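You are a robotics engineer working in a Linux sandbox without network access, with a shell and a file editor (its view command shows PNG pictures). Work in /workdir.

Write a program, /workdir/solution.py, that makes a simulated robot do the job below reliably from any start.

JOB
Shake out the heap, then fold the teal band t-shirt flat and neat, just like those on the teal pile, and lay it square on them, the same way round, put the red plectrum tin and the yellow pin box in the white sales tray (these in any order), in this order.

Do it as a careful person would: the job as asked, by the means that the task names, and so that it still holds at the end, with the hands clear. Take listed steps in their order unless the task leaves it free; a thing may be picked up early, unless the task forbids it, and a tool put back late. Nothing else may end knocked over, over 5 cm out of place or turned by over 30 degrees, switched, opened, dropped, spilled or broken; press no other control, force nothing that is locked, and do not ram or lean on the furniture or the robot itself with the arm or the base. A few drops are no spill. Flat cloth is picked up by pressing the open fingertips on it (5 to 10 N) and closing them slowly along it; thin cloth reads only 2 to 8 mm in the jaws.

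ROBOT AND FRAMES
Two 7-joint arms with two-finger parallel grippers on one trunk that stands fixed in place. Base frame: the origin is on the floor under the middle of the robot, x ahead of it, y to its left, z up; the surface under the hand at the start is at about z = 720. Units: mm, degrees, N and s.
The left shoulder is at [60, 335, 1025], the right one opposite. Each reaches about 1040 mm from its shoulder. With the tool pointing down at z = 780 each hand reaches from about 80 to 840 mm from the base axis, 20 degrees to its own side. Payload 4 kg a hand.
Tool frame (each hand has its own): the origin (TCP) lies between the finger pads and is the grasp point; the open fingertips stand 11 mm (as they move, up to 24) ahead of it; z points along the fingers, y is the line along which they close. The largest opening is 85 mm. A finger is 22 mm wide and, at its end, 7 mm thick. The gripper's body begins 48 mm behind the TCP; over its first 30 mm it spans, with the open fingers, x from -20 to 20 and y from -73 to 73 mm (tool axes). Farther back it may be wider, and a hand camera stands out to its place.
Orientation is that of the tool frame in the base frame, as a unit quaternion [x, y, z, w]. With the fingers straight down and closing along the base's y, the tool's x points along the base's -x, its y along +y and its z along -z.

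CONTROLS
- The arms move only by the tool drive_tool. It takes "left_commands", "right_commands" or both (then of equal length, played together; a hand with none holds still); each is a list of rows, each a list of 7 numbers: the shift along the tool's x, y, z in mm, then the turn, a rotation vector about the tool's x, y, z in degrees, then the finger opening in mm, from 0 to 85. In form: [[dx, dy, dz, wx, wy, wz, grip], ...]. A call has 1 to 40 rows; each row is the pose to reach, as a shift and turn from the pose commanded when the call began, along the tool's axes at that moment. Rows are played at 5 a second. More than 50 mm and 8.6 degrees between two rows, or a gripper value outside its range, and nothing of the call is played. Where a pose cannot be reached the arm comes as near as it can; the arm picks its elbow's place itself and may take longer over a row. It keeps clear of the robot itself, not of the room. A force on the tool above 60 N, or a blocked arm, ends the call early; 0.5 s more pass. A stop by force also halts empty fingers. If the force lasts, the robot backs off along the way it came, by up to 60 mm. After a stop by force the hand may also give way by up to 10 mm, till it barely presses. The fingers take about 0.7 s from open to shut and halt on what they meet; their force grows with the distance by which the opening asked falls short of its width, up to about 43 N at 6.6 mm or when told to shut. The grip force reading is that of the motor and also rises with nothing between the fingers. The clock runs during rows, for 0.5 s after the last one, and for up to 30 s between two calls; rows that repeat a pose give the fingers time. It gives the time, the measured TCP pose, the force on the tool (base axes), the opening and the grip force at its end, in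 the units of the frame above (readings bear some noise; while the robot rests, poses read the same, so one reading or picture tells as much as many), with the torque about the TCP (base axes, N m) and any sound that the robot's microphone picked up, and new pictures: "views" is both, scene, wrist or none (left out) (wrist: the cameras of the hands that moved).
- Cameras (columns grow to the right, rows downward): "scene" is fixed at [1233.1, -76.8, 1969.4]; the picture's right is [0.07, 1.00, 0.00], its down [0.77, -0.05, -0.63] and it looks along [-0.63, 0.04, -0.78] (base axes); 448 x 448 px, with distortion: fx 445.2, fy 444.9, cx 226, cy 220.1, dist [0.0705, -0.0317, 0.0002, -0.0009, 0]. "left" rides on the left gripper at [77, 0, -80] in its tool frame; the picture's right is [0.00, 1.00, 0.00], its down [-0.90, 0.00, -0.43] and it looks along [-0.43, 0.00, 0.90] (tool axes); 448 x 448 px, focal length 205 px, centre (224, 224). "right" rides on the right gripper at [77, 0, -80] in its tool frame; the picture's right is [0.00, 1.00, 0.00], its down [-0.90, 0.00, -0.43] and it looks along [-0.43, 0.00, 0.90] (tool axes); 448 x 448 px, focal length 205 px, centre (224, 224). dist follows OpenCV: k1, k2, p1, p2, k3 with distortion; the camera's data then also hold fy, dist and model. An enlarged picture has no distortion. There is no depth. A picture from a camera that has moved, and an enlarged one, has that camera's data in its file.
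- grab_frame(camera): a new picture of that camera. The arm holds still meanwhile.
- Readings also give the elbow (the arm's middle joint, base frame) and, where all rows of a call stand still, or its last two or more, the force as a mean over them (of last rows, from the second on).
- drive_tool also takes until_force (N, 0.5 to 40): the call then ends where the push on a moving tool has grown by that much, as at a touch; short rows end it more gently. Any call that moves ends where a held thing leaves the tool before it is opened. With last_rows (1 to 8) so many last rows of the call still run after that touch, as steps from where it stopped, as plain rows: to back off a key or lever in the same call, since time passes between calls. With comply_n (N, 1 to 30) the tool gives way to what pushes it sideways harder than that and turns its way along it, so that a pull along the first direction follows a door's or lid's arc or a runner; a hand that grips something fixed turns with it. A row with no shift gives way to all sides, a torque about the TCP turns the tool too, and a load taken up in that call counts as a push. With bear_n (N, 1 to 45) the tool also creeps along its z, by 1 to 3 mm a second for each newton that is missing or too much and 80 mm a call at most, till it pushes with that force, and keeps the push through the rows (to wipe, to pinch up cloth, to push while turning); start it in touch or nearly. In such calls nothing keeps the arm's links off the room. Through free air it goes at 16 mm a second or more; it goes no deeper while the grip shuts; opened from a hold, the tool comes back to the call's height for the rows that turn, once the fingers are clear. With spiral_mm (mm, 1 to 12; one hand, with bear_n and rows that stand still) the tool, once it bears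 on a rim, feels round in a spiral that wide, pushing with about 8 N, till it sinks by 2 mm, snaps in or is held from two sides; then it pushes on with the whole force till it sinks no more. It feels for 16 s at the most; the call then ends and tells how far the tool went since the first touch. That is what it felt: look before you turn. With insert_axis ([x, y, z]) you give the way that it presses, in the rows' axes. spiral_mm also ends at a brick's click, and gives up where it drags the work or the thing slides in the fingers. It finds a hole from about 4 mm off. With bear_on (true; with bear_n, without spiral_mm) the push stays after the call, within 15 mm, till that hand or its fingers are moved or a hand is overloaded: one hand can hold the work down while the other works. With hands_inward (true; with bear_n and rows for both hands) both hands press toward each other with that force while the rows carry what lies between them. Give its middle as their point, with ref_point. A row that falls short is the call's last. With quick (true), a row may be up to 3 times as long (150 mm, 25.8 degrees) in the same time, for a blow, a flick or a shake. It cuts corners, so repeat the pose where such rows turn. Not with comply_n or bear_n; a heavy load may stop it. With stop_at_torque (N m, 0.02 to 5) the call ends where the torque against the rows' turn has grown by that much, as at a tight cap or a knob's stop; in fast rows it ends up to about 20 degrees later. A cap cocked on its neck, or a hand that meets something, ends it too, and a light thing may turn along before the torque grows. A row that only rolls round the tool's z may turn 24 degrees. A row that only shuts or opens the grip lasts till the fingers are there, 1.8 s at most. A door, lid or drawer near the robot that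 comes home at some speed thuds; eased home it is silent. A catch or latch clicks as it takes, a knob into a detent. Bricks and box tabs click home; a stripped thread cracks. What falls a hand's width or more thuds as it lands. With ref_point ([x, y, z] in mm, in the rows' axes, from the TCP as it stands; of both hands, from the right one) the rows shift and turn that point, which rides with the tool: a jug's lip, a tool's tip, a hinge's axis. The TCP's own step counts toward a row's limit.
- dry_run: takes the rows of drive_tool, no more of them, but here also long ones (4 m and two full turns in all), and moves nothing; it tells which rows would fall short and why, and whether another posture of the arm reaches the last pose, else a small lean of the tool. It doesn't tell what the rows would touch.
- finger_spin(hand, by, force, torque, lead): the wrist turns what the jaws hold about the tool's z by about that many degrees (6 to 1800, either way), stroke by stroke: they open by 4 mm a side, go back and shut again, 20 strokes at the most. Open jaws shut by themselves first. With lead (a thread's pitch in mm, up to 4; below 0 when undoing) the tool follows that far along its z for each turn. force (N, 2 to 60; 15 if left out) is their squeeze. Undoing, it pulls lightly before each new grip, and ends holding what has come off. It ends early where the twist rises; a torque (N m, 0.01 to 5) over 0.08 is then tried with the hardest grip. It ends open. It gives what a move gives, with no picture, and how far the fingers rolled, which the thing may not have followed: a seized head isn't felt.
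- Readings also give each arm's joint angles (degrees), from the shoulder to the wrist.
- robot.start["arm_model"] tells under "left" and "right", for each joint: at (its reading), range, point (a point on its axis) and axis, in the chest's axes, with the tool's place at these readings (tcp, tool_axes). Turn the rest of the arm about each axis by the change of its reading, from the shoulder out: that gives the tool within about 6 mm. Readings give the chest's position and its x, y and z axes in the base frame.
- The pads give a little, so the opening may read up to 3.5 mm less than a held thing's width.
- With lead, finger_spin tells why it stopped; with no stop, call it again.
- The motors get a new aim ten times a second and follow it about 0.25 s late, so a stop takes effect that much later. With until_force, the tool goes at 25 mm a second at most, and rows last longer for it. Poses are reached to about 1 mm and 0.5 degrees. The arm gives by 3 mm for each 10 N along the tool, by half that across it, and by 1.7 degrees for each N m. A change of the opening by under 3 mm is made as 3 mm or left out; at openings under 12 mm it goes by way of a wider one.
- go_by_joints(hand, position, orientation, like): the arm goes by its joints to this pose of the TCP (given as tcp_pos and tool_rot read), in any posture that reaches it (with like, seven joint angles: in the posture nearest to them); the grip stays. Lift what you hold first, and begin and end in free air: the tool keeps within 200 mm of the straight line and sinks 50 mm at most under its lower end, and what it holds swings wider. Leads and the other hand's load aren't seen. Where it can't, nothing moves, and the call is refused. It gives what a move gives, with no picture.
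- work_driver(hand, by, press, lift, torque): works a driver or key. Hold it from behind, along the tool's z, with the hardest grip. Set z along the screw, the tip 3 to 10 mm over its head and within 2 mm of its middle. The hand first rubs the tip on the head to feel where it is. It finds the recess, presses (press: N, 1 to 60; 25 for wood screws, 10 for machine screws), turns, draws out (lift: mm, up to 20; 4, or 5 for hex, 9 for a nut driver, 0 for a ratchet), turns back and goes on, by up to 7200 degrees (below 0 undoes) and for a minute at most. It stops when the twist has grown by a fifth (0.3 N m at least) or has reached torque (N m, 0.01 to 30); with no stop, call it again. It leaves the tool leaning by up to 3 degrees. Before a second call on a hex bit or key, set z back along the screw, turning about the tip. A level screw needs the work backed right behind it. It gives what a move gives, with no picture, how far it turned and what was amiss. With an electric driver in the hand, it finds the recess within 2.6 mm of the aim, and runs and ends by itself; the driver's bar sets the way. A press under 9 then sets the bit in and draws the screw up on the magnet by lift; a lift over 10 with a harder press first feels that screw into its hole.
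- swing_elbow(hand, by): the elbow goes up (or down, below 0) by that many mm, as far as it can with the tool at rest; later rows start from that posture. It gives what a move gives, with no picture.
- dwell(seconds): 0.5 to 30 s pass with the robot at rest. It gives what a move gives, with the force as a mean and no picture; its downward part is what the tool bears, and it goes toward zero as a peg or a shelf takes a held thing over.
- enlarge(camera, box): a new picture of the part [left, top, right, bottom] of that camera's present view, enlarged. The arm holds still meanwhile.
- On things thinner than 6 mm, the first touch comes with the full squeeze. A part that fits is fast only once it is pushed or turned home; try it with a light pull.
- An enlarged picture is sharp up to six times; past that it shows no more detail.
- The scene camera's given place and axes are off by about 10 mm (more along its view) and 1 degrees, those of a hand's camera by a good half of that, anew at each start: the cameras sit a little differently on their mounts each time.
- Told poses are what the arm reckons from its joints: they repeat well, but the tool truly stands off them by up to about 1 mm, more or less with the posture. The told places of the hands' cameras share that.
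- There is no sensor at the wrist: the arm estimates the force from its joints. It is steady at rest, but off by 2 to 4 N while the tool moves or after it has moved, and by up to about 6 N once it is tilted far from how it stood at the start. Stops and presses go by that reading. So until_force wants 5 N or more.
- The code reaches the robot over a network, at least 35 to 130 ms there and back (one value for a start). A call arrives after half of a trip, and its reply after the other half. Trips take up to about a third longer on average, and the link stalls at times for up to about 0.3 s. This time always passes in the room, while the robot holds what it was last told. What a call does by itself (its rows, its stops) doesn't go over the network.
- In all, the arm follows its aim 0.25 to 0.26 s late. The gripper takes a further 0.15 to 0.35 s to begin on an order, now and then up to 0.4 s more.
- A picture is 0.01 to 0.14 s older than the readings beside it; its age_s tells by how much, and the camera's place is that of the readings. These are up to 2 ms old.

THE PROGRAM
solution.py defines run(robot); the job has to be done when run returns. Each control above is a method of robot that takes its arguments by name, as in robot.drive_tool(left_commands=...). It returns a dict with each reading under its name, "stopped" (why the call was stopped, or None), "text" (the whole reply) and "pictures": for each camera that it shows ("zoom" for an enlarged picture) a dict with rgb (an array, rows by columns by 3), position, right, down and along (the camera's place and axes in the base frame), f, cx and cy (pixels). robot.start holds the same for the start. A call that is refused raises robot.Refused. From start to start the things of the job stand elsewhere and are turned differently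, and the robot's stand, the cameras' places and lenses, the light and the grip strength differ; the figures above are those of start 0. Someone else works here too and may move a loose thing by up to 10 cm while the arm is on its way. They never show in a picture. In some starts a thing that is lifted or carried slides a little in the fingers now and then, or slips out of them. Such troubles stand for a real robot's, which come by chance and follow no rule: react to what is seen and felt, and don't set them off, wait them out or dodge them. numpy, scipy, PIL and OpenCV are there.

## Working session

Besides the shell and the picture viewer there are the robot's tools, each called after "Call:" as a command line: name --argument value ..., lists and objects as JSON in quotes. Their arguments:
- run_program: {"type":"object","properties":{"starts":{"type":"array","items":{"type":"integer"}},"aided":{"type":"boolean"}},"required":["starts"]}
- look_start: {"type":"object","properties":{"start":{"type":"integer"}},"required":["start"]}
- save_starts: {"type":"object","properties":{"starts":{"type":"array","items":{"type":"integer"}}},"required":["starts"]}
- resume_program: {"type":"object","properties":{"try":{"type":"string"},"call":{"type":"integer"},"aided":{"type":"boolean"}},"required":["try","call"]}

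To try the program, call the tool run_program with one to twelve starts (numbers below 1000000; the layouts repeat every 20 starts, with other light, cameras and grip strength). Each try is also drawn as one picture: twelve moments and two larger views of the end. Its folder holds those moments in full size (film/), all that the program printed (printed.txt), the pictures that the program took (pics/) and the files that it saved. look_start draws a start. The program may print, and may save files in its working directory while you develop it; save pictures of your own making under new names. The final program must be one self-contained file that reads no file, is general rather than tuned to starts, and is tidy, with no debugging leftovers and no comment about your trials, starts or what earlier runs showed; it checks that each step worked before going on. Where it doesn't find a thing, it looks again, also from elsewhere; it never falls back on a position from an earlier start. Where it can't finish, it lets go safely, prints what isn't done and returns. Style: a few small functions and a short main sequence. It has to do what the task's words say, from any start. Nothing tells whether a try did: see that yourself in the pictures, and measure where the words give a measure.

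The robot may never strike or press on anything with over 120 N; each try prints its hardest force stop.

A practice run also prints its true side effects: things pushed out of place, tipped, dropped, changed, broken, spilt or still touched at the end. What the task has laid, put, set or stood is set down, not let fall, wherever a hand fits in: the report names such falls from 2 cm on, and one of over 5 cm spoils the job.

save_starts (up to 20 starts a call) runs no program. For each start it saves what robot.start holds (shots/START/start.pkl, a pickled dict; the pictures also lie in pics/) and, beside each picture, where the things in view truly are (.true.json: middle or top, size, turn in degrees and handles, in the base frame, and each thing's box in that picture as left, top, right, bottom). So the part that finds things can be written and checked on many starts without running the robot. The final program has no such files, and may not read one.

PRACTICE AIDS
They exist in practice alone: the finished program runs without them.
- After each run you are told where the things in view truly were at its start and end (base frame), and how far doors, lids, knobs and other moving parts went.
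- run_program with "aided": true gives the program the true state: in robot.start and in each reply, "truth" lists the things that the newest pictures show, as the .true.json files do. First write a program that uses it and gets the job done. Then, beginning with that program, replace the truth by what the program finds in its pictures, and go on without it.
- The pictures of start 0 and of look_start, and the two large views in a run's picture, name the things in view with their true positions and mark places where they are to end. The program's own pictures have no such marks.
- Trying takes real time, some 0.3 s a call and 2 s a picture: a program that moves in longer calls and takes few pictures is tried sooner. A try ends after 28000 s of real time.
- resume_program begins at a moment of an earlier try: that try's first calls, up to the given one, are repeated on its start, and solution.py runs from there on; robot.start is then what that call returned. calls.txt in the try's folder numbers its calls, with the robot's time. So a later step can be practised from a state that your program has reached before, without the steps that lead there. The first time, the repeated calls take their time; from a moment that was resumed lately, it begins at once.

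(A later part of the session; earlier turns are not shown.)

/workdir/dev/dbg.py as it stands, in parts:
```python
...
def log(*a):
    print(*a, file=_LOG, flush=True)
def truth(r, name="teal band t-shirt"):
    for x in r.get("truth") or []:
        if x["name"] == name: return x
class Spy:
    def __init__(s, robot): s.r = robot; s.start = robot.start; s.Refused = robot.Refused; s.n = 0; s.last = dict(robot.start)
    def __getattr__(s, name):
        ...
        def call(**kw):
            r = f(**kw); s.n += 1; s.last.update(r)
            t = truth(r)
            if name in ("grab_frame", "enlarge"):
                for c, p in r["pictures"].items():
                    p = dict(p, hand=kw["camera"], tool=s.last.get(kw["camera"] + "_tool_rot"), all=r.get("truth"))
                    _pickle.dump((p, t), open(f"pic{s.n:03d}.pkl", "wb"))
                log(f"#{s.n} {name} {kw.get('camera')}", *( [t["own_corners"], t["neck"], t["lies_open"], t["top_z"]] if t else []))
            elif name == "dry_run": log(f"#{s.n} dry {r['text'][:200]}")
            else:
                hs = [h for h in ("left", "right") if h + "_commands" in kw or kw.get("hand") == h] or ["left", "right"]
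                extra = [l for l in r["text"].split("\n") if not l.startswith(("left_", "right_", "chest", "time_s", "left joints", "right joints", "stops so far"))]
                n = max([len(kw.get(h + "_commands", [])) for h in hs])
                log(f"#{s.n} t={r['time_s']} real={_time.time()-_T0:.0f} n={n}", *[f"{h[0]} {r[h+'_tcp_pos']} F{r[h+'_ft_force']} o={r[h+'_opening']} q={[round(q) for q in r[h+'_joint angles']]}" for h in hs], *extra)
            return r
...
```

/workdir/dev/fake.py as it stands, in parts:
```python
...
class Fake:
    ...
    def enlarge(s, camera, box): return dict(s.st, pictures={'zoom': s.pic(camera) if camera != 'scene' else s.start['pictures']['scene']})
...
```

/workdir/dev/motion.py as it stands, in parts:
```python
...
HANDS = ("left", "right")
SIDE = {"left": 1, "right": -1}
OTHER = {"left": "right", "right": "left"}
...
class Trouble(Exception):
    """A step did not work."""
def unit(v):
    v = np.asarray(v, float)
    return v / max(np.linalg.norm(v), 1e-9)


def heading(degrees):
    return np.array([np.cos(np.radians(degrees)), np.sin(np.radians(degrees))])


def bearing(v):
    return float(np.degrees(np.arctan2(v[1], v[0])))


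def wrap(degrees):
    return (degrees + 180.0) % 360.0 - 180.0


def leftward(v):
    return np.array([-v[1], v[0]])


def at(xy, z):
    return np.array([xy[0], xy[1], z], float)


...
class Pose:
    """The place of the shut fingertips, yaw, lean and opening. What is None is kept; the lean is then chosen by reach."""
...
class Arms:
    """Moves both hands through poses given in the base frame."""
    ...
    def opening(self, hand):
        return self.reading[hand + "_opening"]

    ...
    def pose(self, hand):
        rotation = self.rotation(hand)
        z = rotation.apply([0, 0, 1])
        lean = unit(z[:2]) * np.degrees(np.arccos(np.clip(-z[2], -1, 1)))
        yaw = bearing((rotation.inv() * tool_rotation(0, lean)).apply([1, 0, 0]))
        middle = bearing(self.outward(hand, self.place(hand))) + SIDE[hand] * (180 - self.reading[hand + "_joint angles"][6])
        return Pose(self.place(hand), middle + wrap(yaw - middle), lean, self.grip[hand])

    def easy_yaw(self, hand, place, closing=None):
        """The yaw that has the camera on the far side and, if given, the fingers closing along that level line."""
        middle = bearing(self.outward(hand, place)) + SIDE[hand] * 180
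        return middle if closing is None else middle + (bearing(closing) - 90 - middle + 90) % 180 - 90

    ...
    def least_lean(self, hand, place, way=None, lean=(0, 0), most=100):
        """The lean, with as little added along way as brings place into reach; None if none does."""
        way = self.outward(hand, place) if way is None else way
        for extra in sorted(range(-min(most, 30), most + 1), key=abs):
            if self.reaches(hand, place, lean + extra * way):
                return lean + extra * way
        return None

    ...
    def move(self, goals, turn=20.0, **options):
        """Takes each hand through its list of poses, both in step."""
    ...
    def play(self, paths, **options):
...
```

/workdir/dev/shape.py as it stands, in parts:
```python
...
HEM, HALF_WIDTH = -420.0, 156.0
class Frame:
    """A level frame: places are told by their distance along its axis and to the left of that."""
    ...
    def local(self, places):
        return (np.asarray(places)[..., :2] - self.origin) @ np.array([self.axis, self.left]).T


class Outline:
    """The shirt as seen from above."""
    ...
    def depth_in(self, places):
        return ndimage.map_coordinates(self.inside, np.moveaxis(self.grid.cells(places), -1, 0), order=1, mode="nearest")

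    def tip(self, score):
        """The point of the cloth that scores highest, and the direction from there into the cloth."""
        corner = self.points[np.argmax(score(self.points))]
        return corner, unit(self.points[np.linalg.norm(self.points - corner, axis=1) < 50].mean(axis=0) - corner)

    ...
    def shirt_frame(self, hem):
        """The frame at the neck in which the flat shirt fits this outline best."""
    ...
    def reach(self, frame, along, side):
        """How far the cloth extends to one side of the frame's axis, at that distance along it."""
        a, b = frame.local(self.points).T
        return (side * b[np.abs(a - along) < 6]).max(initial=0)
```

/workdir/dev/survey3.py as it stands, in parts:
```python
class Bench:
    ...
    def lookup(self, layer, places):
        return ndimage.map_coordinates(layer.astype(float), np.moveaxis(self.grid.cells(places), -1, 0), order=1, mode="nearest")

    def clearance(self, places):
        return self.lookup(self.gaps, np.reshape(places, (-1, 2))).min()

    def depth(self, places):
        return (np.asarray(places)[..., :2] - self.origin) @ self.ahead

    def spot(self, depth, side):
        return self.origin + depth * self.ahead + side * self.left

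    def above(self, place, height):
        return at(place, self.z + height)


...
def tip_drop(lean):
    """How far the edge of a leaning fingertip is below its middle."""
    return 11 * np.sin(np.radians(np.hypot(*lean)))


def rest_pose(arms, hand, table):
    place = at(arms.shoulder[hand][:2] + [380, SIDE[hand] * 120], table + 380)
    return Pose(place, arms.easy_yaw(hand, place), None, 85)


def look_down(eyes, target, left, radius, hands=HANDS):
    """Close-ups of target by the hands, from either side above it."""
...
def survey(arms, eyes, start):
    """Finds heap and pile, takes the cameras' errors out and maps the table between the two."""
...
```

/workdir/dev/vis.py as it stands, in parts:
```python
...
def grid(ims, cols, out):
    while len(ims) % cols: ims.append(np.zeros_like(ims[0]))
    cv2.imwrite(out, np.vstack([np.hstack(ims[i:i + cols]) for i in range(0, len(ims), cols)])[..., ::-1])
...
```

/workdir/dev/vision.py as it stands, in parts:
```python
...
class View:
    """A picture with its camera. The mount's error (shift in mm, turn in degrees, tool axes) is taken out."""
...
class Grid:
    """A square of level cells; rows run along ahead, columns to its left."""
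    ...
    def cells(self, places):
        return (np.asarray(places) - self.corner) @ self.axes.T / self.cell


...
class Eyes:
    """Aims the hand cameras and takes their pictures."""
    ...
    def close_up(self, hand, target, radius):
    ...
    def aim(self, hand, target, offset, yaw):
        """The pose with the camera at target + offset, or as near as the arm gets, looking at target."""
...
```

View /workdir/v/b.png

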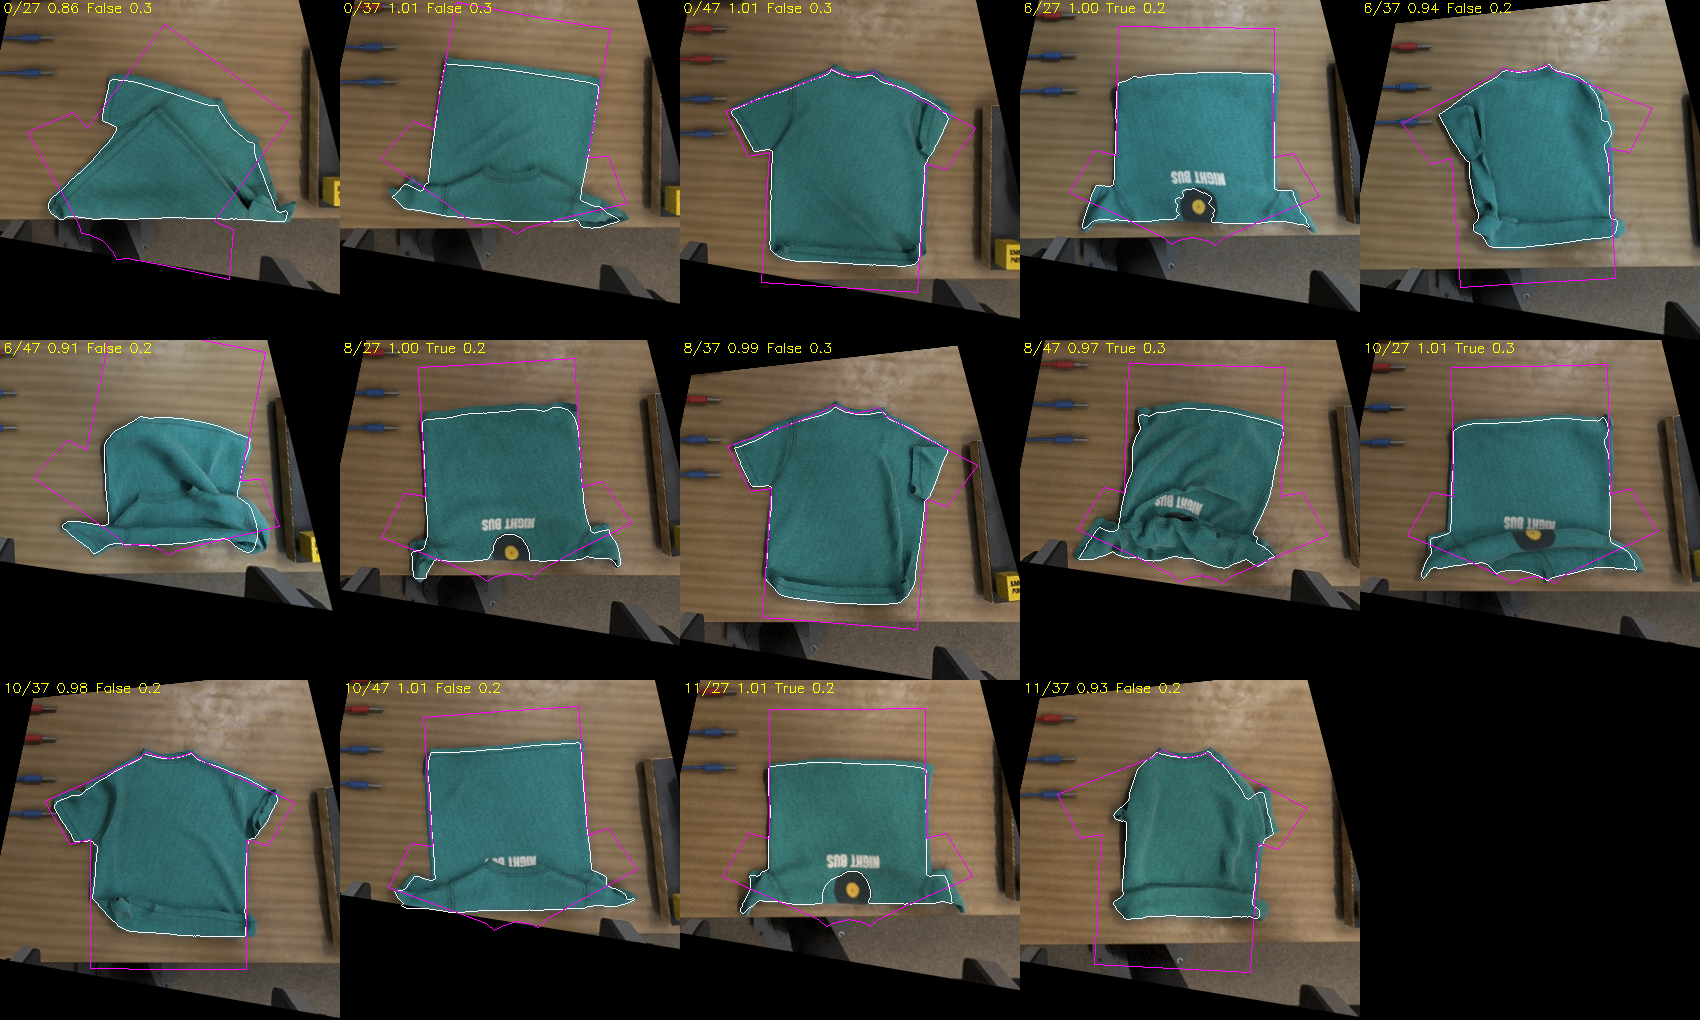

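```bash
cd /workdir; cat >> dev/shape.py <<'EOF'


def box_round(points, axis, play=20):
    """The frame at the middle of the tightest box round the points that lies near axis, and its length and width."""
    boxes = []
    for turn in np.arange(-play, play + 0.1, 0.5):
        frame = Frame(np.zeros(2), heading(bearing(axis) + turn))
        low, high = np.percentile(frame.local(points), [1, 99], axis=0)
        boxes.append((Frame(frame.spot(*(low + high) / 2), frame.axis), (high - low) / 0.98))
    return min(boxes, key=lambda box: box[1].prod())
EOF
cat > dev/cloth.py <<'EOF'


# ---------------------------------------------------------------- handling cloth

PINCH_WIDTH = 36.0


class Job:
    """What the steps share: arms, cameras, the table and the place on it where the hem is to lie."""

    def __init__(self, arms, eyes, bench, heap, pile):
        self.arms, self.eyes, self.bench, self.heap, self.pile = arms, eyes, bench, heap, pile
        self.work = work_place(arms, bench)

    def look(self, middle=None, radius=340, hands=HANDS, height=3):
        middle = self.work.spot(200, 0) if middle is None else middle
        views = look_down(self.eyes, self.bench.above(middle, 0), self.bench.left, radius, hands)
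        return Outline(views, self.bench, middle, height)

    def rest(self, hand):
        return [Pose(self.arms.place(hand) + [0, 0, 60]), rest_pose(self.arms, hand, self.bench.z)]


def work_place(arms, bench):
    """The frame at the hem that leaves the flat shirt the most room within easy reach."""
    rim = np.array([(0, 170), (120, 170), (250, 170), (255, 205), (295, 230), (335, 250), (350, 210), (370, 170), (400, 110)])
    rim = np.vstack([rim, rim * [1, -1]])

    def cost(frame):
        places = frame.spot(*rim.T)
        crowding = np.maximum(0, 45 - bench.lookup(bench.gaps, places)) * (1 + 2 * bench.lookup(bench.board, places))
        spans = np.array([np.linalg.norm(frame.spot([20, 320], SIDE[h] * np.array([140, 215])) - arms.shoulder[h][:2], axis=1)
                          for h in HANDS])
        return (np.sqrt(np.mean(crowding ** 2)) + 0.1 * max(0, spans.max() - 740) + 0.5 * max(0, 370 - spans.min())
                + 0.02 * bench.depth(frame.origin))

    return min((Frame(bench.spot(depth, side), bench.ahead) for depth in range(35, 200, 15) for side in range(-150, 151, 10)), key=cost)


def pinch_pose(job, hand, place, closing):
    """The pose on the table that closes most nearly along that line, leans least and keeps clear of things."""
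    arms, choices = job.arms, []
    for turn in range(-120, 121, 5):
        yaw = arms.easy_yaw(hand, place, closing) + turn
        lean = arms.least_lean(hand, job.bench.above(place, 0), -heading(yaw), most=55)
        if lean is not None:
            fingers = job.bench.clearance([place + way * (PINCH_WIDTH / 2 + 8) * heading(yaw + 90) for way in (-1, 0, 1)])
            camera = job.bench.lookup(job.bench.board, np.array([place - 80 * heading(yaw)]))[0]
            cost = abs((turn + 90) % 180 - 90) + 0.7 * np.hypot(*lean) + 4 * max(0, 20 - fingers) + 60 * camera
            choices.append((cost, Pose(job.bench.above(place, tip_drop(lean)), yaw, lean, PINCH_WIDTH)))
    if not choices:
        raise Trouble(f"the {hand} hand does not reach the cloth")
    return min(choices, key=lambda choice: choice[0])[1]


def pinch(job, poses, thickness=4.0, holding=()):
    """Presses the open fingertips on the cloth and closes them slowly along it."""
    arms = job.arms
    goals = {h: [Pose(p.place + [0, 0, rise], p.yaw, p.lean, p.grip) for rise in (70, thickness + 3)] for h, p in poses.items()}
    arms.move({**{h: job.rest(h) for h in HANDS if h not in holding}, **goals})
    paths = {}
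    for hand in poses:
        p = arms.pose(hand)
        openings = [p.grip, *np.linspace(p.grip, 14, 5)[1:], 0, 0, 0]
        paths[hand] = [Pose(p.place + at(k % 2 * heading(p.yaw), 0), p.yaw, p.lean, opening) for k, opening in enumerate(openings, 1)]
    arms.play(paths, bear_n=7)
    check_hold(arms, poses)


def check_hold(arms, hands):
    for hand in hands:
        if arms.opening(hand) < 0.8:
            raise Trouble(f"the {hand} hand holds no cloth")


def let_go(job, ways, width=PINCH_WIDTH):
    """Opens the hands and draws each away along its way, then up."""
    goals = {}
    for hand, way in ways.items():
        p = job.arms.pose(hand)
        goals[hand] = [Pose(grip=width), Pose(), Pose(p.place + at(way, 0), None, p.lean, step=25),
                       Pose(p.place + at(1.3 * np.asarray(way), 80), None, p.lean)]
    job.arms.move(goals)


def shake(job, hands, way):
    rests = {h: job.arms.pose(h) for h in hands}
    job.arms.move({h: [Pose(p.place + share * np.asarray(way), None, p.lean) for share in (1, 1, -1, -1, 1, 1, -1, -1, 0, 0)]
                   for h, p in rests.items()})
    check_hold(job.arms, hands)


def take_heap(job, hand):
    """Takes hold of the heap's top, a little lower each time the fingers come up empty."""
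    arms, bench = job.arms, job.bench
    for height in (60, 40, 20, 5):
        job.heap = job.look(job.heap, 200, [hand], 45).points.mean(axis=0)
        place = bench.above(job.heap, height)
        arms.move({hand: [Pose(place + [0, 0, 90], grip=50), Pose(place)] + [Pose(place - [0, 0, k], grip=0) for k in range(1, 6)]})
        if arms.opening(hand) > 0.8:
            return
    raise Trouble("the heap could not be taken up")


def string_out(job, hand, length):
    """Lifts the shirt by one hand, shakes it and draws it out along the table; the other hand takes the trailing tip."""
    arms, bench, other = job.arms, job.bench, OTHER[hand]
    middle = Frame(bench.spot(135, (job.work.origin - bench.origin) @ bench.left + 70 * np.sign((job.heap - job.pile) @ bench.left)), bench.ahead)
    start, end = (middle.spot(0, way * SIDE[hand] * (length / 2 - 20)) for way in (-1, 1))
    lifted = bench.above(start + 0.15 * (end - start), length + 20)
    arms.move({hand: [Pose(arms.place(hand) + [0, 0, 0.4 * length], step=60), Pose(lifted, arms.easy_yaw(hand, lifted), step=80)],
               other: job.rest(other)})
    shake(job, [hand], [0, 0, 35])
    arms.move({hand: [Pose(bench.above(start + 0.15 * (end - start), 0.85 * length), step=60),
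                      Pose(bench.above(end, 25), arms.easy_yaw(hand, end), step=60)]})
    check_hold(arms, [hand])
    outline = job.look(start + 0.2 * (end - start), 230, [other], 8)
    corner, inward = outline.tip(lambda points: np.linalg.norm(points - end, axis=1))
    pinch(job, {other: pinch_pose(job, other, corner + 18 * inward, leftward(inward))}, 12, holding=[hand])


def spread(job):
    """Lifts the shirt stretched between both hands, shakes it and draws it onto the table, away from the robot."""
    arms, bench = job.arms, job.bench
    half = 0.49 * np.linalg.norm(arms.place("left")[:2] - arms.place("right")[:2])

    def both(along, height, step=60):
        places = {h: bench.above(job.work.spot(along, SIDE[h] * half), height) for h in HANDS}
        return {h: Pose(p, arms.easy_yaw(h, p, bench.left), -15 * SIDE[h] * bench.left, step=step) for h, p in places.items()}

    move_both(arms, {h: Pose(arms.place(h) + [0, 0, 150], step=50) for h in HANDS}, both(20, 400))
    shake(job, HANDS, at(45 * bench.ahead, 0))
    move_both(arms, both(-50, 330), both(370, 60))
    check_hold(arms, HANDS)
    let_go(job, {h: np.zeros(2) for h in HANDS})


def move_both(arms, *stages):
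    arms.move({h: [stage[h] for stage in stages] for h in HANDS})


def lay_from_hem(job, outline, hem):
    """Lifts the shirt by the corners of its hem and lays it out flat toward the robot."""
    arms, bench, poses = job.arms, job.bench, {}
    for hand in HANDS:
        corner, _ = outline.tip(lambda p: hem.local(p) @ [-1, SIDE[hand]] - 1000 * (hem.local(p)[:, 0] > 120))
        if VARIANT["hem"] == 0:
            poses[hand] = pinch_pose(job, hand, corner + 13 * hem.axis - 16 * SIDE[hand] * hem.left, hem.left)
        else:
            poses[hand] = pinch_pose(job, hand, corner + 16 * hem.axis - 13 * SIDE[hand] * hem.left, hem.axis)
    pinch(job, poses)
    line = poses["left"].place[:2] - poses["right"].place[:2]
    half, turn = np.linalg.norm(line) / 2, wrap(bearing(job.work.left) - bearing(line))

    def both(along, height, tilt=0, step=60):
        return {h: Pose(bench.above(job.work.spot(along, SIDE[h] * half), height), poses[h].yaw + turn, tilt * job.work.axis, step=step)
                for h in HANDS}

    farthest = max(along for along in range(200, 471, 10)
                   if all(arms.least_lean(h, p.place, most=85) is not None for h, p in both(along, 450).items()))
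    move_both(arms, {h: Pose(arms.place(h) + at(60 * hem.axis, 120), step=50) for h in HANDS}, both(farthest - 60, 450),
              both(farthest, 450, step=20), *[both(farthest, 450)] * 3, both(farthest - 10, 425, step=30),
              both(70, 62, 25), both(12, 8, 25, 25))
    check_hold(arms, HANDS)
    let_go(job, {h: -30 * job.work.axis for h in HANDS})


def flaws(outline, frame):
    """How far the outline falls short of the flat shirt's at collar, sides and hem, and how much of each sleeve is missing."""
    parts = {"collar": [(1, 0), (8, 40), (0, 60), (-15, 94)], "sides": [(a, HALF_WIDTH) for a in (-190, -260, -330)],
             "hem": [(HEM, b) for b in (0, 50, 100, 130)], "sleeves": [(-75, 200), (-110, 210), (-150, 190)]}
    return {name: -outline.depth_in(frame.spot(*np.vstack([spots, np.multiply(spots, [1, -1])]).T)).round() for name, spots in parts.items()}


def lay_flat(job):
    first = min(HANDS, key=lambda h: -SIDE[h] * (job.heap - job.pile) @ job.bench.left)
    take_heap(job, first)
    string_out(job, first, 340)
    let_go(job, {first: np.zeros(2)})
    string_out(job, OTHER[first], 540)
    spread(job)
    lays = 0
    for _ in range(4):
        outline = job.look()
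        likeness, hem = outline.hem(job.bench.ahead)
        log("likeness", round(likeness, 2), "print", outline.print_shows, "hem", hem.origin.round(), round(bearing(hem.axis)))
        if likeness > 0.91:
            frame = outline.shirt_frame(hem)
            short = flaws(outline, frame)
            log({k: v.tolist() for k, v in short.items()})
            if lays >= 2 or lays and max(short["collar"].max(), short["sides"].max(), short["hem"].max() - 10, short["sleeves"].max()) < 14:
                return outline, frame
            lay_from_hem(job, outline, hem)
            lays += 1
        else:
            apex = outline.tip(lambda p: -job.bench.depth(p))
            end = outline.tip(lambda p: np.linalg.norm(p - apex[0], axis=1))
            ends = sorted((apex, end), key=lambda tip: -tip[0] @ job.bench.left)
            pinch(job, {h: pinch_pose(job, h, corner + 18 * inward, leftward(inward)) for h, (corner, inward) in zip(HANDS, ends)}, 8)
            spread(job)
    raise Trouble("the shirt would not lie flat")


# ---------------------------------------------------------------- folding

def turn_over(job, poses, line, way, top):
    """Carries pinched edges in an arc over the fold line (a point on it) and lays them down beyond, at height top."""
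    arms, goals = job.arms, {}
    for hand, p in poses.items():
        flap = (line - p.place[:2]) @ way - PINCH_WIDTH / 2
        arc = [(PINCH_WIDTH / 2 + flap * (1 - np.cos(a)), 0.75 * flap * np.sin(a) + top * a / np.pi) for a in np.linspace(0, np.pi, 9)[1:]]
        goals[hand] = [Pose(p.place + at(travel * way, rise), p.yaw, p.lean, step=50) for travel, rise in arc]
    arms.move(goals)
    check_hold(arms, poses)
    let_go(job, {h: 40 * way for h in poses}, 30)


def edge_along(outline, start, way):
    """The last place on the cloth, going from start along way."""
    places = start + np.outer(np.arange(0, 300.0), way)
    return places[np.argmax(outline.depth_in(places) < 0)]


def fold_sides(job, outline, frame, half):
    for hand in HANDS:
        outward = unit(frame.spot(-30, SIDE[hand] * 95) - frame.origin)
        place = edge_along(outline, frame.spot(-70, SIDE[hand] * 110), outward) - 16 * outward
        while job.bench.clearance(place + 26 * outward) < 18:
            place = place - 5 * outward
        poses = {hand: pinch_pose(job, hand, place, SIDE[hand] * frame.left if VARIANT["sleeve"] == 0 else frame.axis)}
        pinch(job, poses)
        turn_over(job, poses, frame.spot(0, SIDE[hand] * half), -SIDE[hand] * frame.left, 14)
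    outline = job.look()
    for hand in HANDS:
        end = edge_along(outline, frame.spot(-300, SIDE[hand] * 110), -frame.axis)
        outward = SIDE[hand] * frame.left
        poses = {hand: pinch_pose(job, hand, edge_along(outline, end + 30 * frame.axis, outward) - 14 * outward, outward)}
        pinch(job, poses)
        turn_over(job, poses, frame.spot(0, SIDE[hand] * (half - 4)), -outward, 10)


def fold_in_half(job, frame, length):
    arms = job.arms
    outline = job.look(frame.spot(-200, 0), 270)
    strip, size = box_round(outline.points, frame.axis, 10)
    log("strip", size.round(), frame.local(strip.origin).round(), round(wrap(bearing(strip.axis) - bearing(frame.axis)), 1))
    poses = {}
    for hand in HANDS:
        place = edge_along(outline, strip.spot(-100, SIDE[hand] * 62), -strip.axis) + 16 * strip.axis
        lean = -15 * SIDE[hand] * strip.left
        poses[hand] = Pose(job.bench.above(place, tip_drop(lean)), bearing(strip.axis) + SIDE[hand] * 270, lean, PINCH_WIDTH)
    pinch(job, poses, 10)
    turn_over(job, poses, strip.spot(size[0] / 2 - length + 6, 0), strip.axis, 24)
    return Frame(strip.spot(size[0] / 2 - length / 2, 0), strip.axis)


def stack(job, packet, pile, top):
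    """Takes the folded shirt by its fold, turns it round and lays it face up on the pile."""
    arms, hand = job.arms, "right"
    outline = job.look(packet.origin, 200, height=10)
    packet, size = box_round(outline.points, packet.axis)
    log("packet", size.round(), packet.origin.round(), round(bearing(packet.axis), 1))
    place = edge_along(outline, packet.origin, -packet.axis) + VARIANT["inset"] * packet.axis
    held = Pose(job.bench.above(place, 0), bearing(packet.axis) - 90, np.zeros(2), VARIANT["width"])
    pinch(job, {hand: held}, 16)
    hang, yaw = size[0] - 15, held.yaw - 180 + wrap(bearing(pile.axis) - bearing(packet.axis))
    far = at(pile.spot(size[0] / 2 + 5, 0), top + hang + 35)
    arms.move({hand: [Pose(held.place + at(40 * packet.axis, 90), step=40), Pose(held.place + at(0.7 * hang * packet.axis, hang), step=40),
                      Pose(at(held.place[:2] + 0.7 * hang * packet.axis, far[2]), step=40), Pose(far, yaw, step=45), Pose(), Pose(), Pose()]}, turn=14)
    job.arms.robot.enlarge(camera="scene", box=[0, 0, 448, 448])
    arms.move({hand: [Pose(far - [0, 0, 30], step=20), Pose(at(pile.spot(-size[0] / 2 + 45, 0), top + 45), None, 30 * pile.axis, step=30),
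                      Pose(at(pile.spot(-size[0] / 2 + 15, 0), top + 14), None, 30 * pile.axis, step=15)]})
    check_hold(arms, [hand])
    let_go(job, {hand: -35 * pile.axis})
EOF
cat > dev/e6.py <<'EOF'
VARIANT = {}
def run(robot):
    robot = Spy(robot); arms = Arms(robot); eyes = Eyes(arms)
    c = truth(robot.start)["centre"]
    k = int(np.argmin([np.linalg.norm(np.subtract(c[:2], q)) for q in [(496, 383), (669, 402), (388, 468), (371, 114), (577, 356), (327, 638)]]))
    VARIANT.update(hem=k % 2, sleeve=int(k in (2, 3)), inset=[16, 16, 25, 25, 8, 8][k], width=[45, 45, 60, 60, 45, 45][k]); log(VARIANT)
    try:
        job = Job(arms, eyes, *survey(arms, eyes, robot.start))
        log("table", job.bench.z, job.bench.origin, job.bench.ahead, "work", job.work.origin, eyes.mount)
        _pickle.dump((job.bench.__dict__ | {"grid": None}, job.heap, job.pile, eyes.mount), open("bench.pkl", "wb"))
        P = max((t for t in robot.seen if t["name"] == "folded teal t-shirt"), key=lambda t: t["centre"][2])
        outline, frame = lay_flat(job)
        fold_sides(job, outline, frame, 91)
        packet = fold_in_half(job, frame, 232)
        pile = Frame(P["centre"][:2], heading(P["yaw"] + 90))
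        stack(job, packet, pile, 810)
        look_down(eyes, at(pile.origin, 830), pile.left, 190, ["right"])
        arms.move({"right": [eyes.aim("right", at(pile.origin, 810), at(260 * pile.left - 100 * pile.axis, 160), -180)]})
        eyes.close_up("right", at(pile.origin, 810), 170)
    except Trouble as trouble:
        log("TROUBLE", trouble); print(trouble)
        arms.move({h: [Pose(grip=60), Pose(arms.place(h) + [0, 0, 100])] for h in HANDS}); job.look()
EOF
python3 - <<'EOF'
s=open('/workdir/dev/dbg.py').read()
s=s.replace("s.last = dict(robot.start)","s.last = dict(robot.start); s.seen = []").replace("            t = truth(r)\n","            t = truth(r); s.seen += r.get('truth') or []\n")
open('/workdir/dev/dbg.py','w').write(s)
EOF
cat > dev/build.sh <<'EOF'
cd /workdir/dev; cat motion.py dbg.py vision.py calib.py survey1.py survey2.py survey3.py shape.py cloth.py $* > ../solution.py
EOF
sh dev/build.sh e6.py; python3 -c "import ast;ast.parse(open('solution.py').read())"; cat dev/fake.py | tail -12
```

```text
            s.st[h + '_tcp_pos'] = (p0 + r0.apply(pp)).round(1).tolist(); s.st[h + '_tool_rot'] = (r0 * rp).as_quat().tolist(); s.st[h + '_opening'] = max(rows[-1][6], 3.0)
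            s.st[h + '_joint angles'] = [0] * 6 + [q7]; n = len(rows)
        s.t += 0.2 * n + 0.6; s.st['time_s'] = round(s.t, 1)
        return dict(s.st, pictures={})
    def pic(s, h):
        r = R.from_quat(s.st[h + '_tool_rot']); p = dict(s.start['pictures'][h])
        if h != 'scene':
            p.update(position=np.array(s.st[h + '_tcp_pos']) + r.apply([77, 0, -80]), right=r.apply([0, 1, 0]), down=r.apply([-.9026, 0, -.4305]), along=r.apply([-.4305, 0, .9026]))
        return p
    def grab_frame(s, camera): return dict(s.st, pictures={camera: s.pic(camera) if camera != 'scene' else s.start['pictures']['scene']})
    def enlarge(s, camera, box): return dict(s.st, pictures={'zoom': s.pic(camera) if camera != 'scene' else s.start['pictures']['scene']})
    def dwell(s, seconds): return dict(s.st, pictures={})
```

```bash
cd /workdir; cat > dev/dry.py <<'EOF'
"""Runs the sequence on the kinematic stand-in with made-up outlines."""
import sys, os, pickle, numpy as np, cv2, traceback
sys.path[:0] = ['/workdir/dev', '/workdir']; os.chdir('/workdir/tmp')
import fake, solution as S
from scipy.spatial.transform import Rotation
def load(run, k):
    p, t = pickle.load(open(f'/workdir/runs/{run}/pic{k:03d}.pkl', 'rb'))
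    v = S.View(p, p['hand'], Rotation.from_quat(p['tool'])); v.all = p['all']; return v
real_survey, real_outline = S.survey, S.Outline.__init__
for n in [int(a) for a in sys.argv[1:]] or [0, 1, 2, 3, 5, 7, 9, 13, 15, 16, 18, 19]:
    R = fake.Fake(n); V = {k: load(f'006_start{n}', k) for k in (7, 9, 17, 18, 19, 20)}
    th = V[7].all + V[9].all; R.st['truth'] = th
    heap, pile = (np.array(max((t for t in th if t['name'] == m), key=lambda t: t['centre'][2])['centre'][:2]) for m in ('teal band t-shirt', 'folded teal t-shirt'))
    state = dict(k=0)
    def survey(arms, eyes, start):
        S.feel_table = lambda *a: 720.; S.mount_errors = lambda *a: eyes.mount; S.shared_marks = lambda *a: ()
        ne, to = S.near_edge, S.things_on_table
        S.near_edge = lambda v, h, p, t: ne([V[17], V[19]], h, p, t); S.things_on_table = lambda v, *a: to([V[k] for k in (17, 18, 19, 20)], *a)
        try: return real_survey(arms, eyes, start)
        finally: S.near_edge, S.things_on_table = ne, to
    S.survey = survey
    jobs = []; J0 = getattr(S, 'J0', S.Job.__init__); S.J0 = J0
    def init(s, *a): J0(s, *a); jobs.append(s)
    S.Job.__init__ = init
    def outline(s, views, bench, middle, height=3):
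        job = jobs[-1]; k = state['k']; state['k'] += 1; s.grid = S.Grid(middle, 480, bench.ahead); F = S.Frame(job.work.spot(420, 0), job.work.axis)
        circle = lambda c, r: np.array([c + r * S.heading(a) for a in range(0, 360, 20)])
        rect = lambda a0, a1, w: F.spot(np.array([a0, a1, a1, a0]), np.array([w, w, -w, -w]))
        caller = [f.name for f in traceback.extract_stack()]
        if 'take_heap' in caller: poly = circle(heap, 90)
        elif 'string_out' in caller: poly = circle(middle, 100)
        elif 'fold_in_half' in caller: poly = rect(-420, 10, 94)
        elif 'stack' in caller: poly = rect(-220, 10, 94)
        else: poly = F.spot(*S.SHIRT.T)
        m = np.zeros(s.grid.points.shape[:2], 'u1'); cv2.fillPoly(m, [s.grid.cells(poly)[:, ::-1].round().astype('i4')], 1)
        s.mask = m > 0; s.points = s.grid.points[s.mask]; s.print_shows = False
        s.inside = 2 * (S.ndimage.distance_transform_edt(s.mask) - S.ndimage.distance_transform_edt(~s.mask))
    S.Outline.__init__ = outline
    try:
        S.run(R); j = jobs[-1]; print(n, 'done t', round(R.t), 'work', j.work.origin.round(), 'depth', j.bench.depth(j.work.origin).round())
    except Exception as e: print(n, traceback.format_exc(limit=-3))
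EOF
python3 dev/dry.py
```

```text
0 done t 131 work [456. -81.] depth 80.0
1 done t 133 work [553. -37.] depth 35.0
2 done t 132 work [497. -67.] depth 35.0
3 done t 132 work [409.  27.] depth 35.0
the left hand does not reach [1016.  -12.  747.]
5 done t 114 work [600. -76.] depth 35.0
7 done t 132 work [363.  18.] depth 80.0
the left hand does not reach [ 746. -370.  741.]
9 done t 73 work [ 430. -346.] depth 155.0
the left hand does not reach [1013.   24.  747.]
13 done t 109 work [636. -38.] depth 65.0
15 done t 131 work [400.  81.] depth 80.0
the left hand does not reach [ 745. -636.  780.]
16 done t 48 work [ 316. -543.] depth 140.0
18 done t 133 work [406. 106.] depth 185.0
19 done t 132 work [ 561. -114.] depth 35.0
```

```bash
cd /workdir; ls; ls dev; wc -l dev/*.py; cat dev/build.sh; cat dev/motion.py dev/dbg.py
```

```text
dev
pics
runs
shots
solution.py
start0
tmp
v
build.sh
calib.py
cloth.py
dbg.py
dry.py
e1.py
e2.py
e3.py
e4.py
e5.py
e6.py
fake.py
lib0.py
mont.py
motion.py
off.py
pm.py
shape.py
survey1.py
survey2.py
survey3.py
t1.py
t2.py
t3.py
t4.py
t5.py
t6.py
vis.py
vision.py
   41 dev/calib.py
  274 dev/cloth.py
   32 dev/dbg.py
   41 dev/dry.py
   13 dev/e1.py
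   42 dev/e2.py
   44 dev/e3.py
   86 dev/e4.py
   27 dev/e5.py
   22 dev/e6.py
   35 dev/fake.py
   70 dev/lib0.py
   14 dev/mont.py
  166 dev/motion.py
   15 dev/off.py
    8 dev/pm.py
   92 dev/shape.py
   16 dev/survey1.py
   38 dev/survey2.py
   89 dev/survey3.py
   13 dev/t1.py
   10 dev/t2.py
   13 dev/t3.py
   27 dev/t4.py
    7 dev/t5.py
   19 dev/t6.py
   22 dev/vis.py
  127 dev/vision.py
 1403 total
cd /workdir/dev; cat motion.py dbg.py vision.py calib.py survey1.py survey2.py survey3.py shape.py cloth.py $* > ../solution.py
from itertools import combinations, product

import cv2
import numpy as np
from scipy import ndimage, optimize
from scipy.spatial.transform import Rotation

HANDS = ("left", "right")
SIDE = {"left": 1, "right": -1}
OTHER = {"left": "right", "right": "left"}
UPPER_ARM, FOREARM, HAND_LENGTH = 421.0, 314.0, 334.0
TIPS = np.array([0.0, 0.0, 24.0])
LONGEST_REACH = 712.0
TABLE_GUESS = 720.0


class Trouble(Exception):
    """A step did not work."""


def unit(v):
    v = np.asarray(v, float)
    return v / max(np.linalg.norm(v), 1e-9)


def heading(degrees):
    return np.array([np.cos(np.radians(degrees)), np.sin(np.radians(degrees))])


def bearing(v):
    return float(np.degrees(np.arctan2(v[1], v[0])))


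def wrap(degrees):
    return (degrees + 180.0) % 360.0 - 180.0


def leftward(v):
    return np.array([-v[1], v[0]])


def at(xy, z):
    return np.array([xy[0], xy[1], z], float)


def tool_rotation(yaw, lean):
    """Fingers down, turned by yaw, then leaning so that they point toward lean (degrees, as a level vector)."""
    return (Rotation.from_rotvec([lean[1], -lean[0], 0], degrees=True)
            * Rotation.from_euler("yz", [180, yaw], degrees=True))


def finger_axis(lean):
    angle = np.radians(np.hypot(*lean))
    return at(unit(lean) * np.sin(angle), -np.cos(angle))


class Pose:
    """The place of the shut fingertips, yaw, lean and opening. What is None is kept; the lean is then chosen by reach."""

    def __init__(self, place=None, yaw=None, lean=None, grip=None, step=110.0):
        self.place, self.yaw, self.lean, self.grip, self.step = place, yaw, lean, grip, step


class Arms:
    """Moves both hands through poses given in the base frame."""

    def __init__(self, robot):
        self.robot, self.reading = robot, dict(robot.start)
        model, pictures = START(robot)["arm_model"], START(robot)["pictures"]
        self.lens = {h: dict(focal=pictures[h]["f"], middle=np.array([pictures[h]["cx"], pictures[h]["cy"]]),
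                             size=len(pictures[h]["rgb"])) for h in HANDS}
        chest, axes = np.array(self.reading["chest position"]), np.array(self.reading["chest axes"])
        self.shoulder = {h: chest + np.array(model[h]["point"][1]) @ axes for h in HANDS}
        self.grip = {h: 85.0 if self.opening(h) > 15 else 0.0 for h in HANDS}

    def opening(self, hand):
        return self.reading[hand + "_opening"]

    def rotation(self, hand):
        return Rotation.from_quat(self.reading[hand + "_tool_rot"])

    def place(self, hand):
        return self.reading[hand + "_tcp_pos"] + self.rotation(hand).apply(TIPS)

    def outward(self, hand, place):
        return unit(np.asarray(place)[:2] - self.shoulder[hand][:2])

    def pose(self, hand):
        rotation = self.rotation(hand)
        z = rotation.apply([0, 0, 1])
        lean = unit(z[:2]) * np.degrees(np.arccos(np.clip(-z[2], -1, 1)))
        yaw = bearing((rotation.inv() * tool_rotation(0, lean)).apply([1, 0, 0]))
        middle = bearing(self.outward(hand, self.place(hand))) + SIDE[hand] * (180 - self.reading[hand + "_joint angles"][6])
        return Pose(self.place(hand), middle + wrap(yaw - middle), lean, self.grip[hand])

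    def easy_yaw(self, hand, place, closing=None):
        """The yaw that has the camera on the far side and, if given, the fingers closing along that level line."""
        middle = bearing(self.outward(hand, place)) + SIDE[hand] * 180
        return middle if closing is None else middle + (bearing(closing) - 90 - middle + 90) % 180 - 90

    def reaches(self, hand, place, lean):
        axis = finger_axis(lean)
        arm = place - HAND_LENGTH * axis - self.shoulder[hand]
        span = np.linalg.norm(arm)
        if not 280 < span < LONGEST_REACH:
            return False
        elbow_gain = np.arccos((span ** 2 + FOREARM ** 2 - UPPER_ARM ** 2) / (2 * span * FOREARM))
        return np.degrees(np.arccos(arm @ axis / span) - 0.5 * elbow_gain) < 106

    def least_lean(self, hand, place, way=None, lean=(0, 0), most=100):
        """The lean, with as little added along way as brings place into reach; None if none does."""
        way = self.outward(hand, place) if way is None else way
        for extra in sorted(range(-min(most, 30), most + 1), key=abs):
            if self.reaches(hand, place, lean + extra * way):
                return lean + extra * way
        return None

    def complete(self, hand, goal, before):
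        place = before.place if goal.place is None else np.asarray(goal.place, float)
        lean = goal.lean if goal.lean is not None else before.lean if goal.place is None else np.zeros(2)
        lean = self.least_lean(hand, place, lean=np.asarray(lean, float))
        if lean is None:
            raise Trouble(f"the {hand} hand does not reach {place.round()}")
        return Pose(place, before.yaw if goal.yaw is None else goal.yaw, lean,
                    before.grip if goal.grip is None else goal.grip, goal.step)

    def between(self, hand, a, b, share):
        place, lean = a.place + share * (b.place - a.place), a.lean + share * (b.lean - a.lean)
        eased = self.least_lean(hand, place, lean=lean)
        return Pose(place, a.yaw + share * (b.yaw - a.yaw), lean if eased is None else eased, b.grip)

    def move(self, goals, turn=20.0, **options):
        """Takes each hand through its list of poses, both in step."""
        now = {h: self.pose(h) for h in goals}
        paths = {h: [] for h in goals}
        for k in range(max(map(len, goals.values()))):
            aim = {h: self.complete(h, g[k] if k < len(g) else Pose(), now[h]) for h, g in goals.items()}
            count = int(np.ceil(max(max(np.linalg.norm(aim[h].place - now[h].place) / aim[h].step, 1,
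                                        np.hypot(aim[h].yaw - now[h].yaw, np.linalg.norm(aim[h].lean - now[h].lean)) / turn)
                                    for h in goals)))
            for h in goals:
                paths[h] += [self.between(h, now[h], aim[h], (i + 1) / count) for i in range(count)]
            now = aim
        return self.play(paths, **options)

    def play(self, paths, **options):
        if not any(k in options for k in ("bear_n", "until_force")):
            options["quick"] = True
        for first in range(0, max(map(len, paths.values())), 40):
            rows = {}
            for hand, path in paths.items():
                back, origin = self.rotation(hand).inv(), self.reading[hand + "_tcp_pos"]
                part = path[first:first + 40]
                rows[hand + "_commands"] = [[*back.apply(p.place - TIPS[2] * finger_axis(p.lean) - origin).tolist(),
                                             *(back * tool_rotation(p.yaw, p.lean)).as_rotvec(degrees=True).tolist(),
                                             float(p.grip)] for p in part]
                self.grip[hand] = part[-1].grip
            reply = self.robot.drive_tool(views="none", **rows, **options)
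            self.reading.update(reply)
            if reply["stopped"] and "until_force" not in options:
                raise Trouble(reply["stopped"])
        if options.get("quick"):
            for hand, path in paths.items():
                if np.linalg.norm(self.place(hand) - path[-1].place) > 15:
                    raise Trouble(f"the {hand} hand fell short of {path[-1].place.round()}")
        return reply
# ---- development aids ----
import time as _time, pickle as _pickle
_T0 = _time.time(); _LOG = open("log.txt", "w")
def log(*a):
    print(*a, file=_LOG, flush=True)
def truth(r, name="teal band t-shirt"):
    for x in r.get("truth") or []:
        if x["name"] == name: return x
class Spy:
    def __init__(s, robot): s.r = robot; s.start = robot.start; s.Refused = robot.Refused; s.n = 0; s.last = dict(robot.start); s.seen = []
    def __getattr__(s, name):
        f = getattr(s.r, name)
        def call(**kw):
            r = f(**kw); s.n += 1; s.last.update(r)
            t = truth(r); s.seen += r.get('truth') or []
            if name in ("grab_frame", "enlarge"):
                for c, p in r["pictures"].items():
                    p = dict(p, hand=kw["camera"], tool=s.last.get(kw["camera"] + "_tool_rot"), all=r.get("truth"))
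                    _pickle.dump((p, t), open(f"pic{s.n:03d}.pkl", "wb"))
                log(f"#{s.n} {name} {kw.get('camera')}", *( [t["own_corners"], t["neck"], t["lies_open"], t["top_z"]] if t else []))
            elif name == "dry_run": log(f"#{s.n} dry {r['text'][:200]}")
            else:
                hs = [h for h in ("left", "right") if h + "_commands" in kw or kw.get("hand") == h] or ["left", "right"]
                extra = [l for l in r["text"].split("\n") if not l.startswith(("left_", "right_", "chest", "time_s", "left joints", "right joints", "stops so far"))]
                n = max([len(kw.get(h + "_commands", [])) for h in hs])
                log(f"#{s.n} t={r['time_s']} real={_time.time()-_T0:.0f} n={n}", *[f"{h[0]} {r[h+'_tcp_pos']} F{r[h+'_ft_force']} o={r[h+'_opening']} q={[round(q) for q in r[h+'_joint angles']]}" for h in hs], *extra)
            return r
        return call
def START(robot):
    if "arm_model" in robot.start: return robot.start
    p = dict(f=205.1, cx=224., cy=224., rgb=np.zeros((448, 448, 3)))
    return {"arm_model": {"left": {"point": [0, [60, 335, 0]]}, "right": {"point": [0, [60, -335, 0]]}}, "pictures": {"left": p, "right": p}}
```

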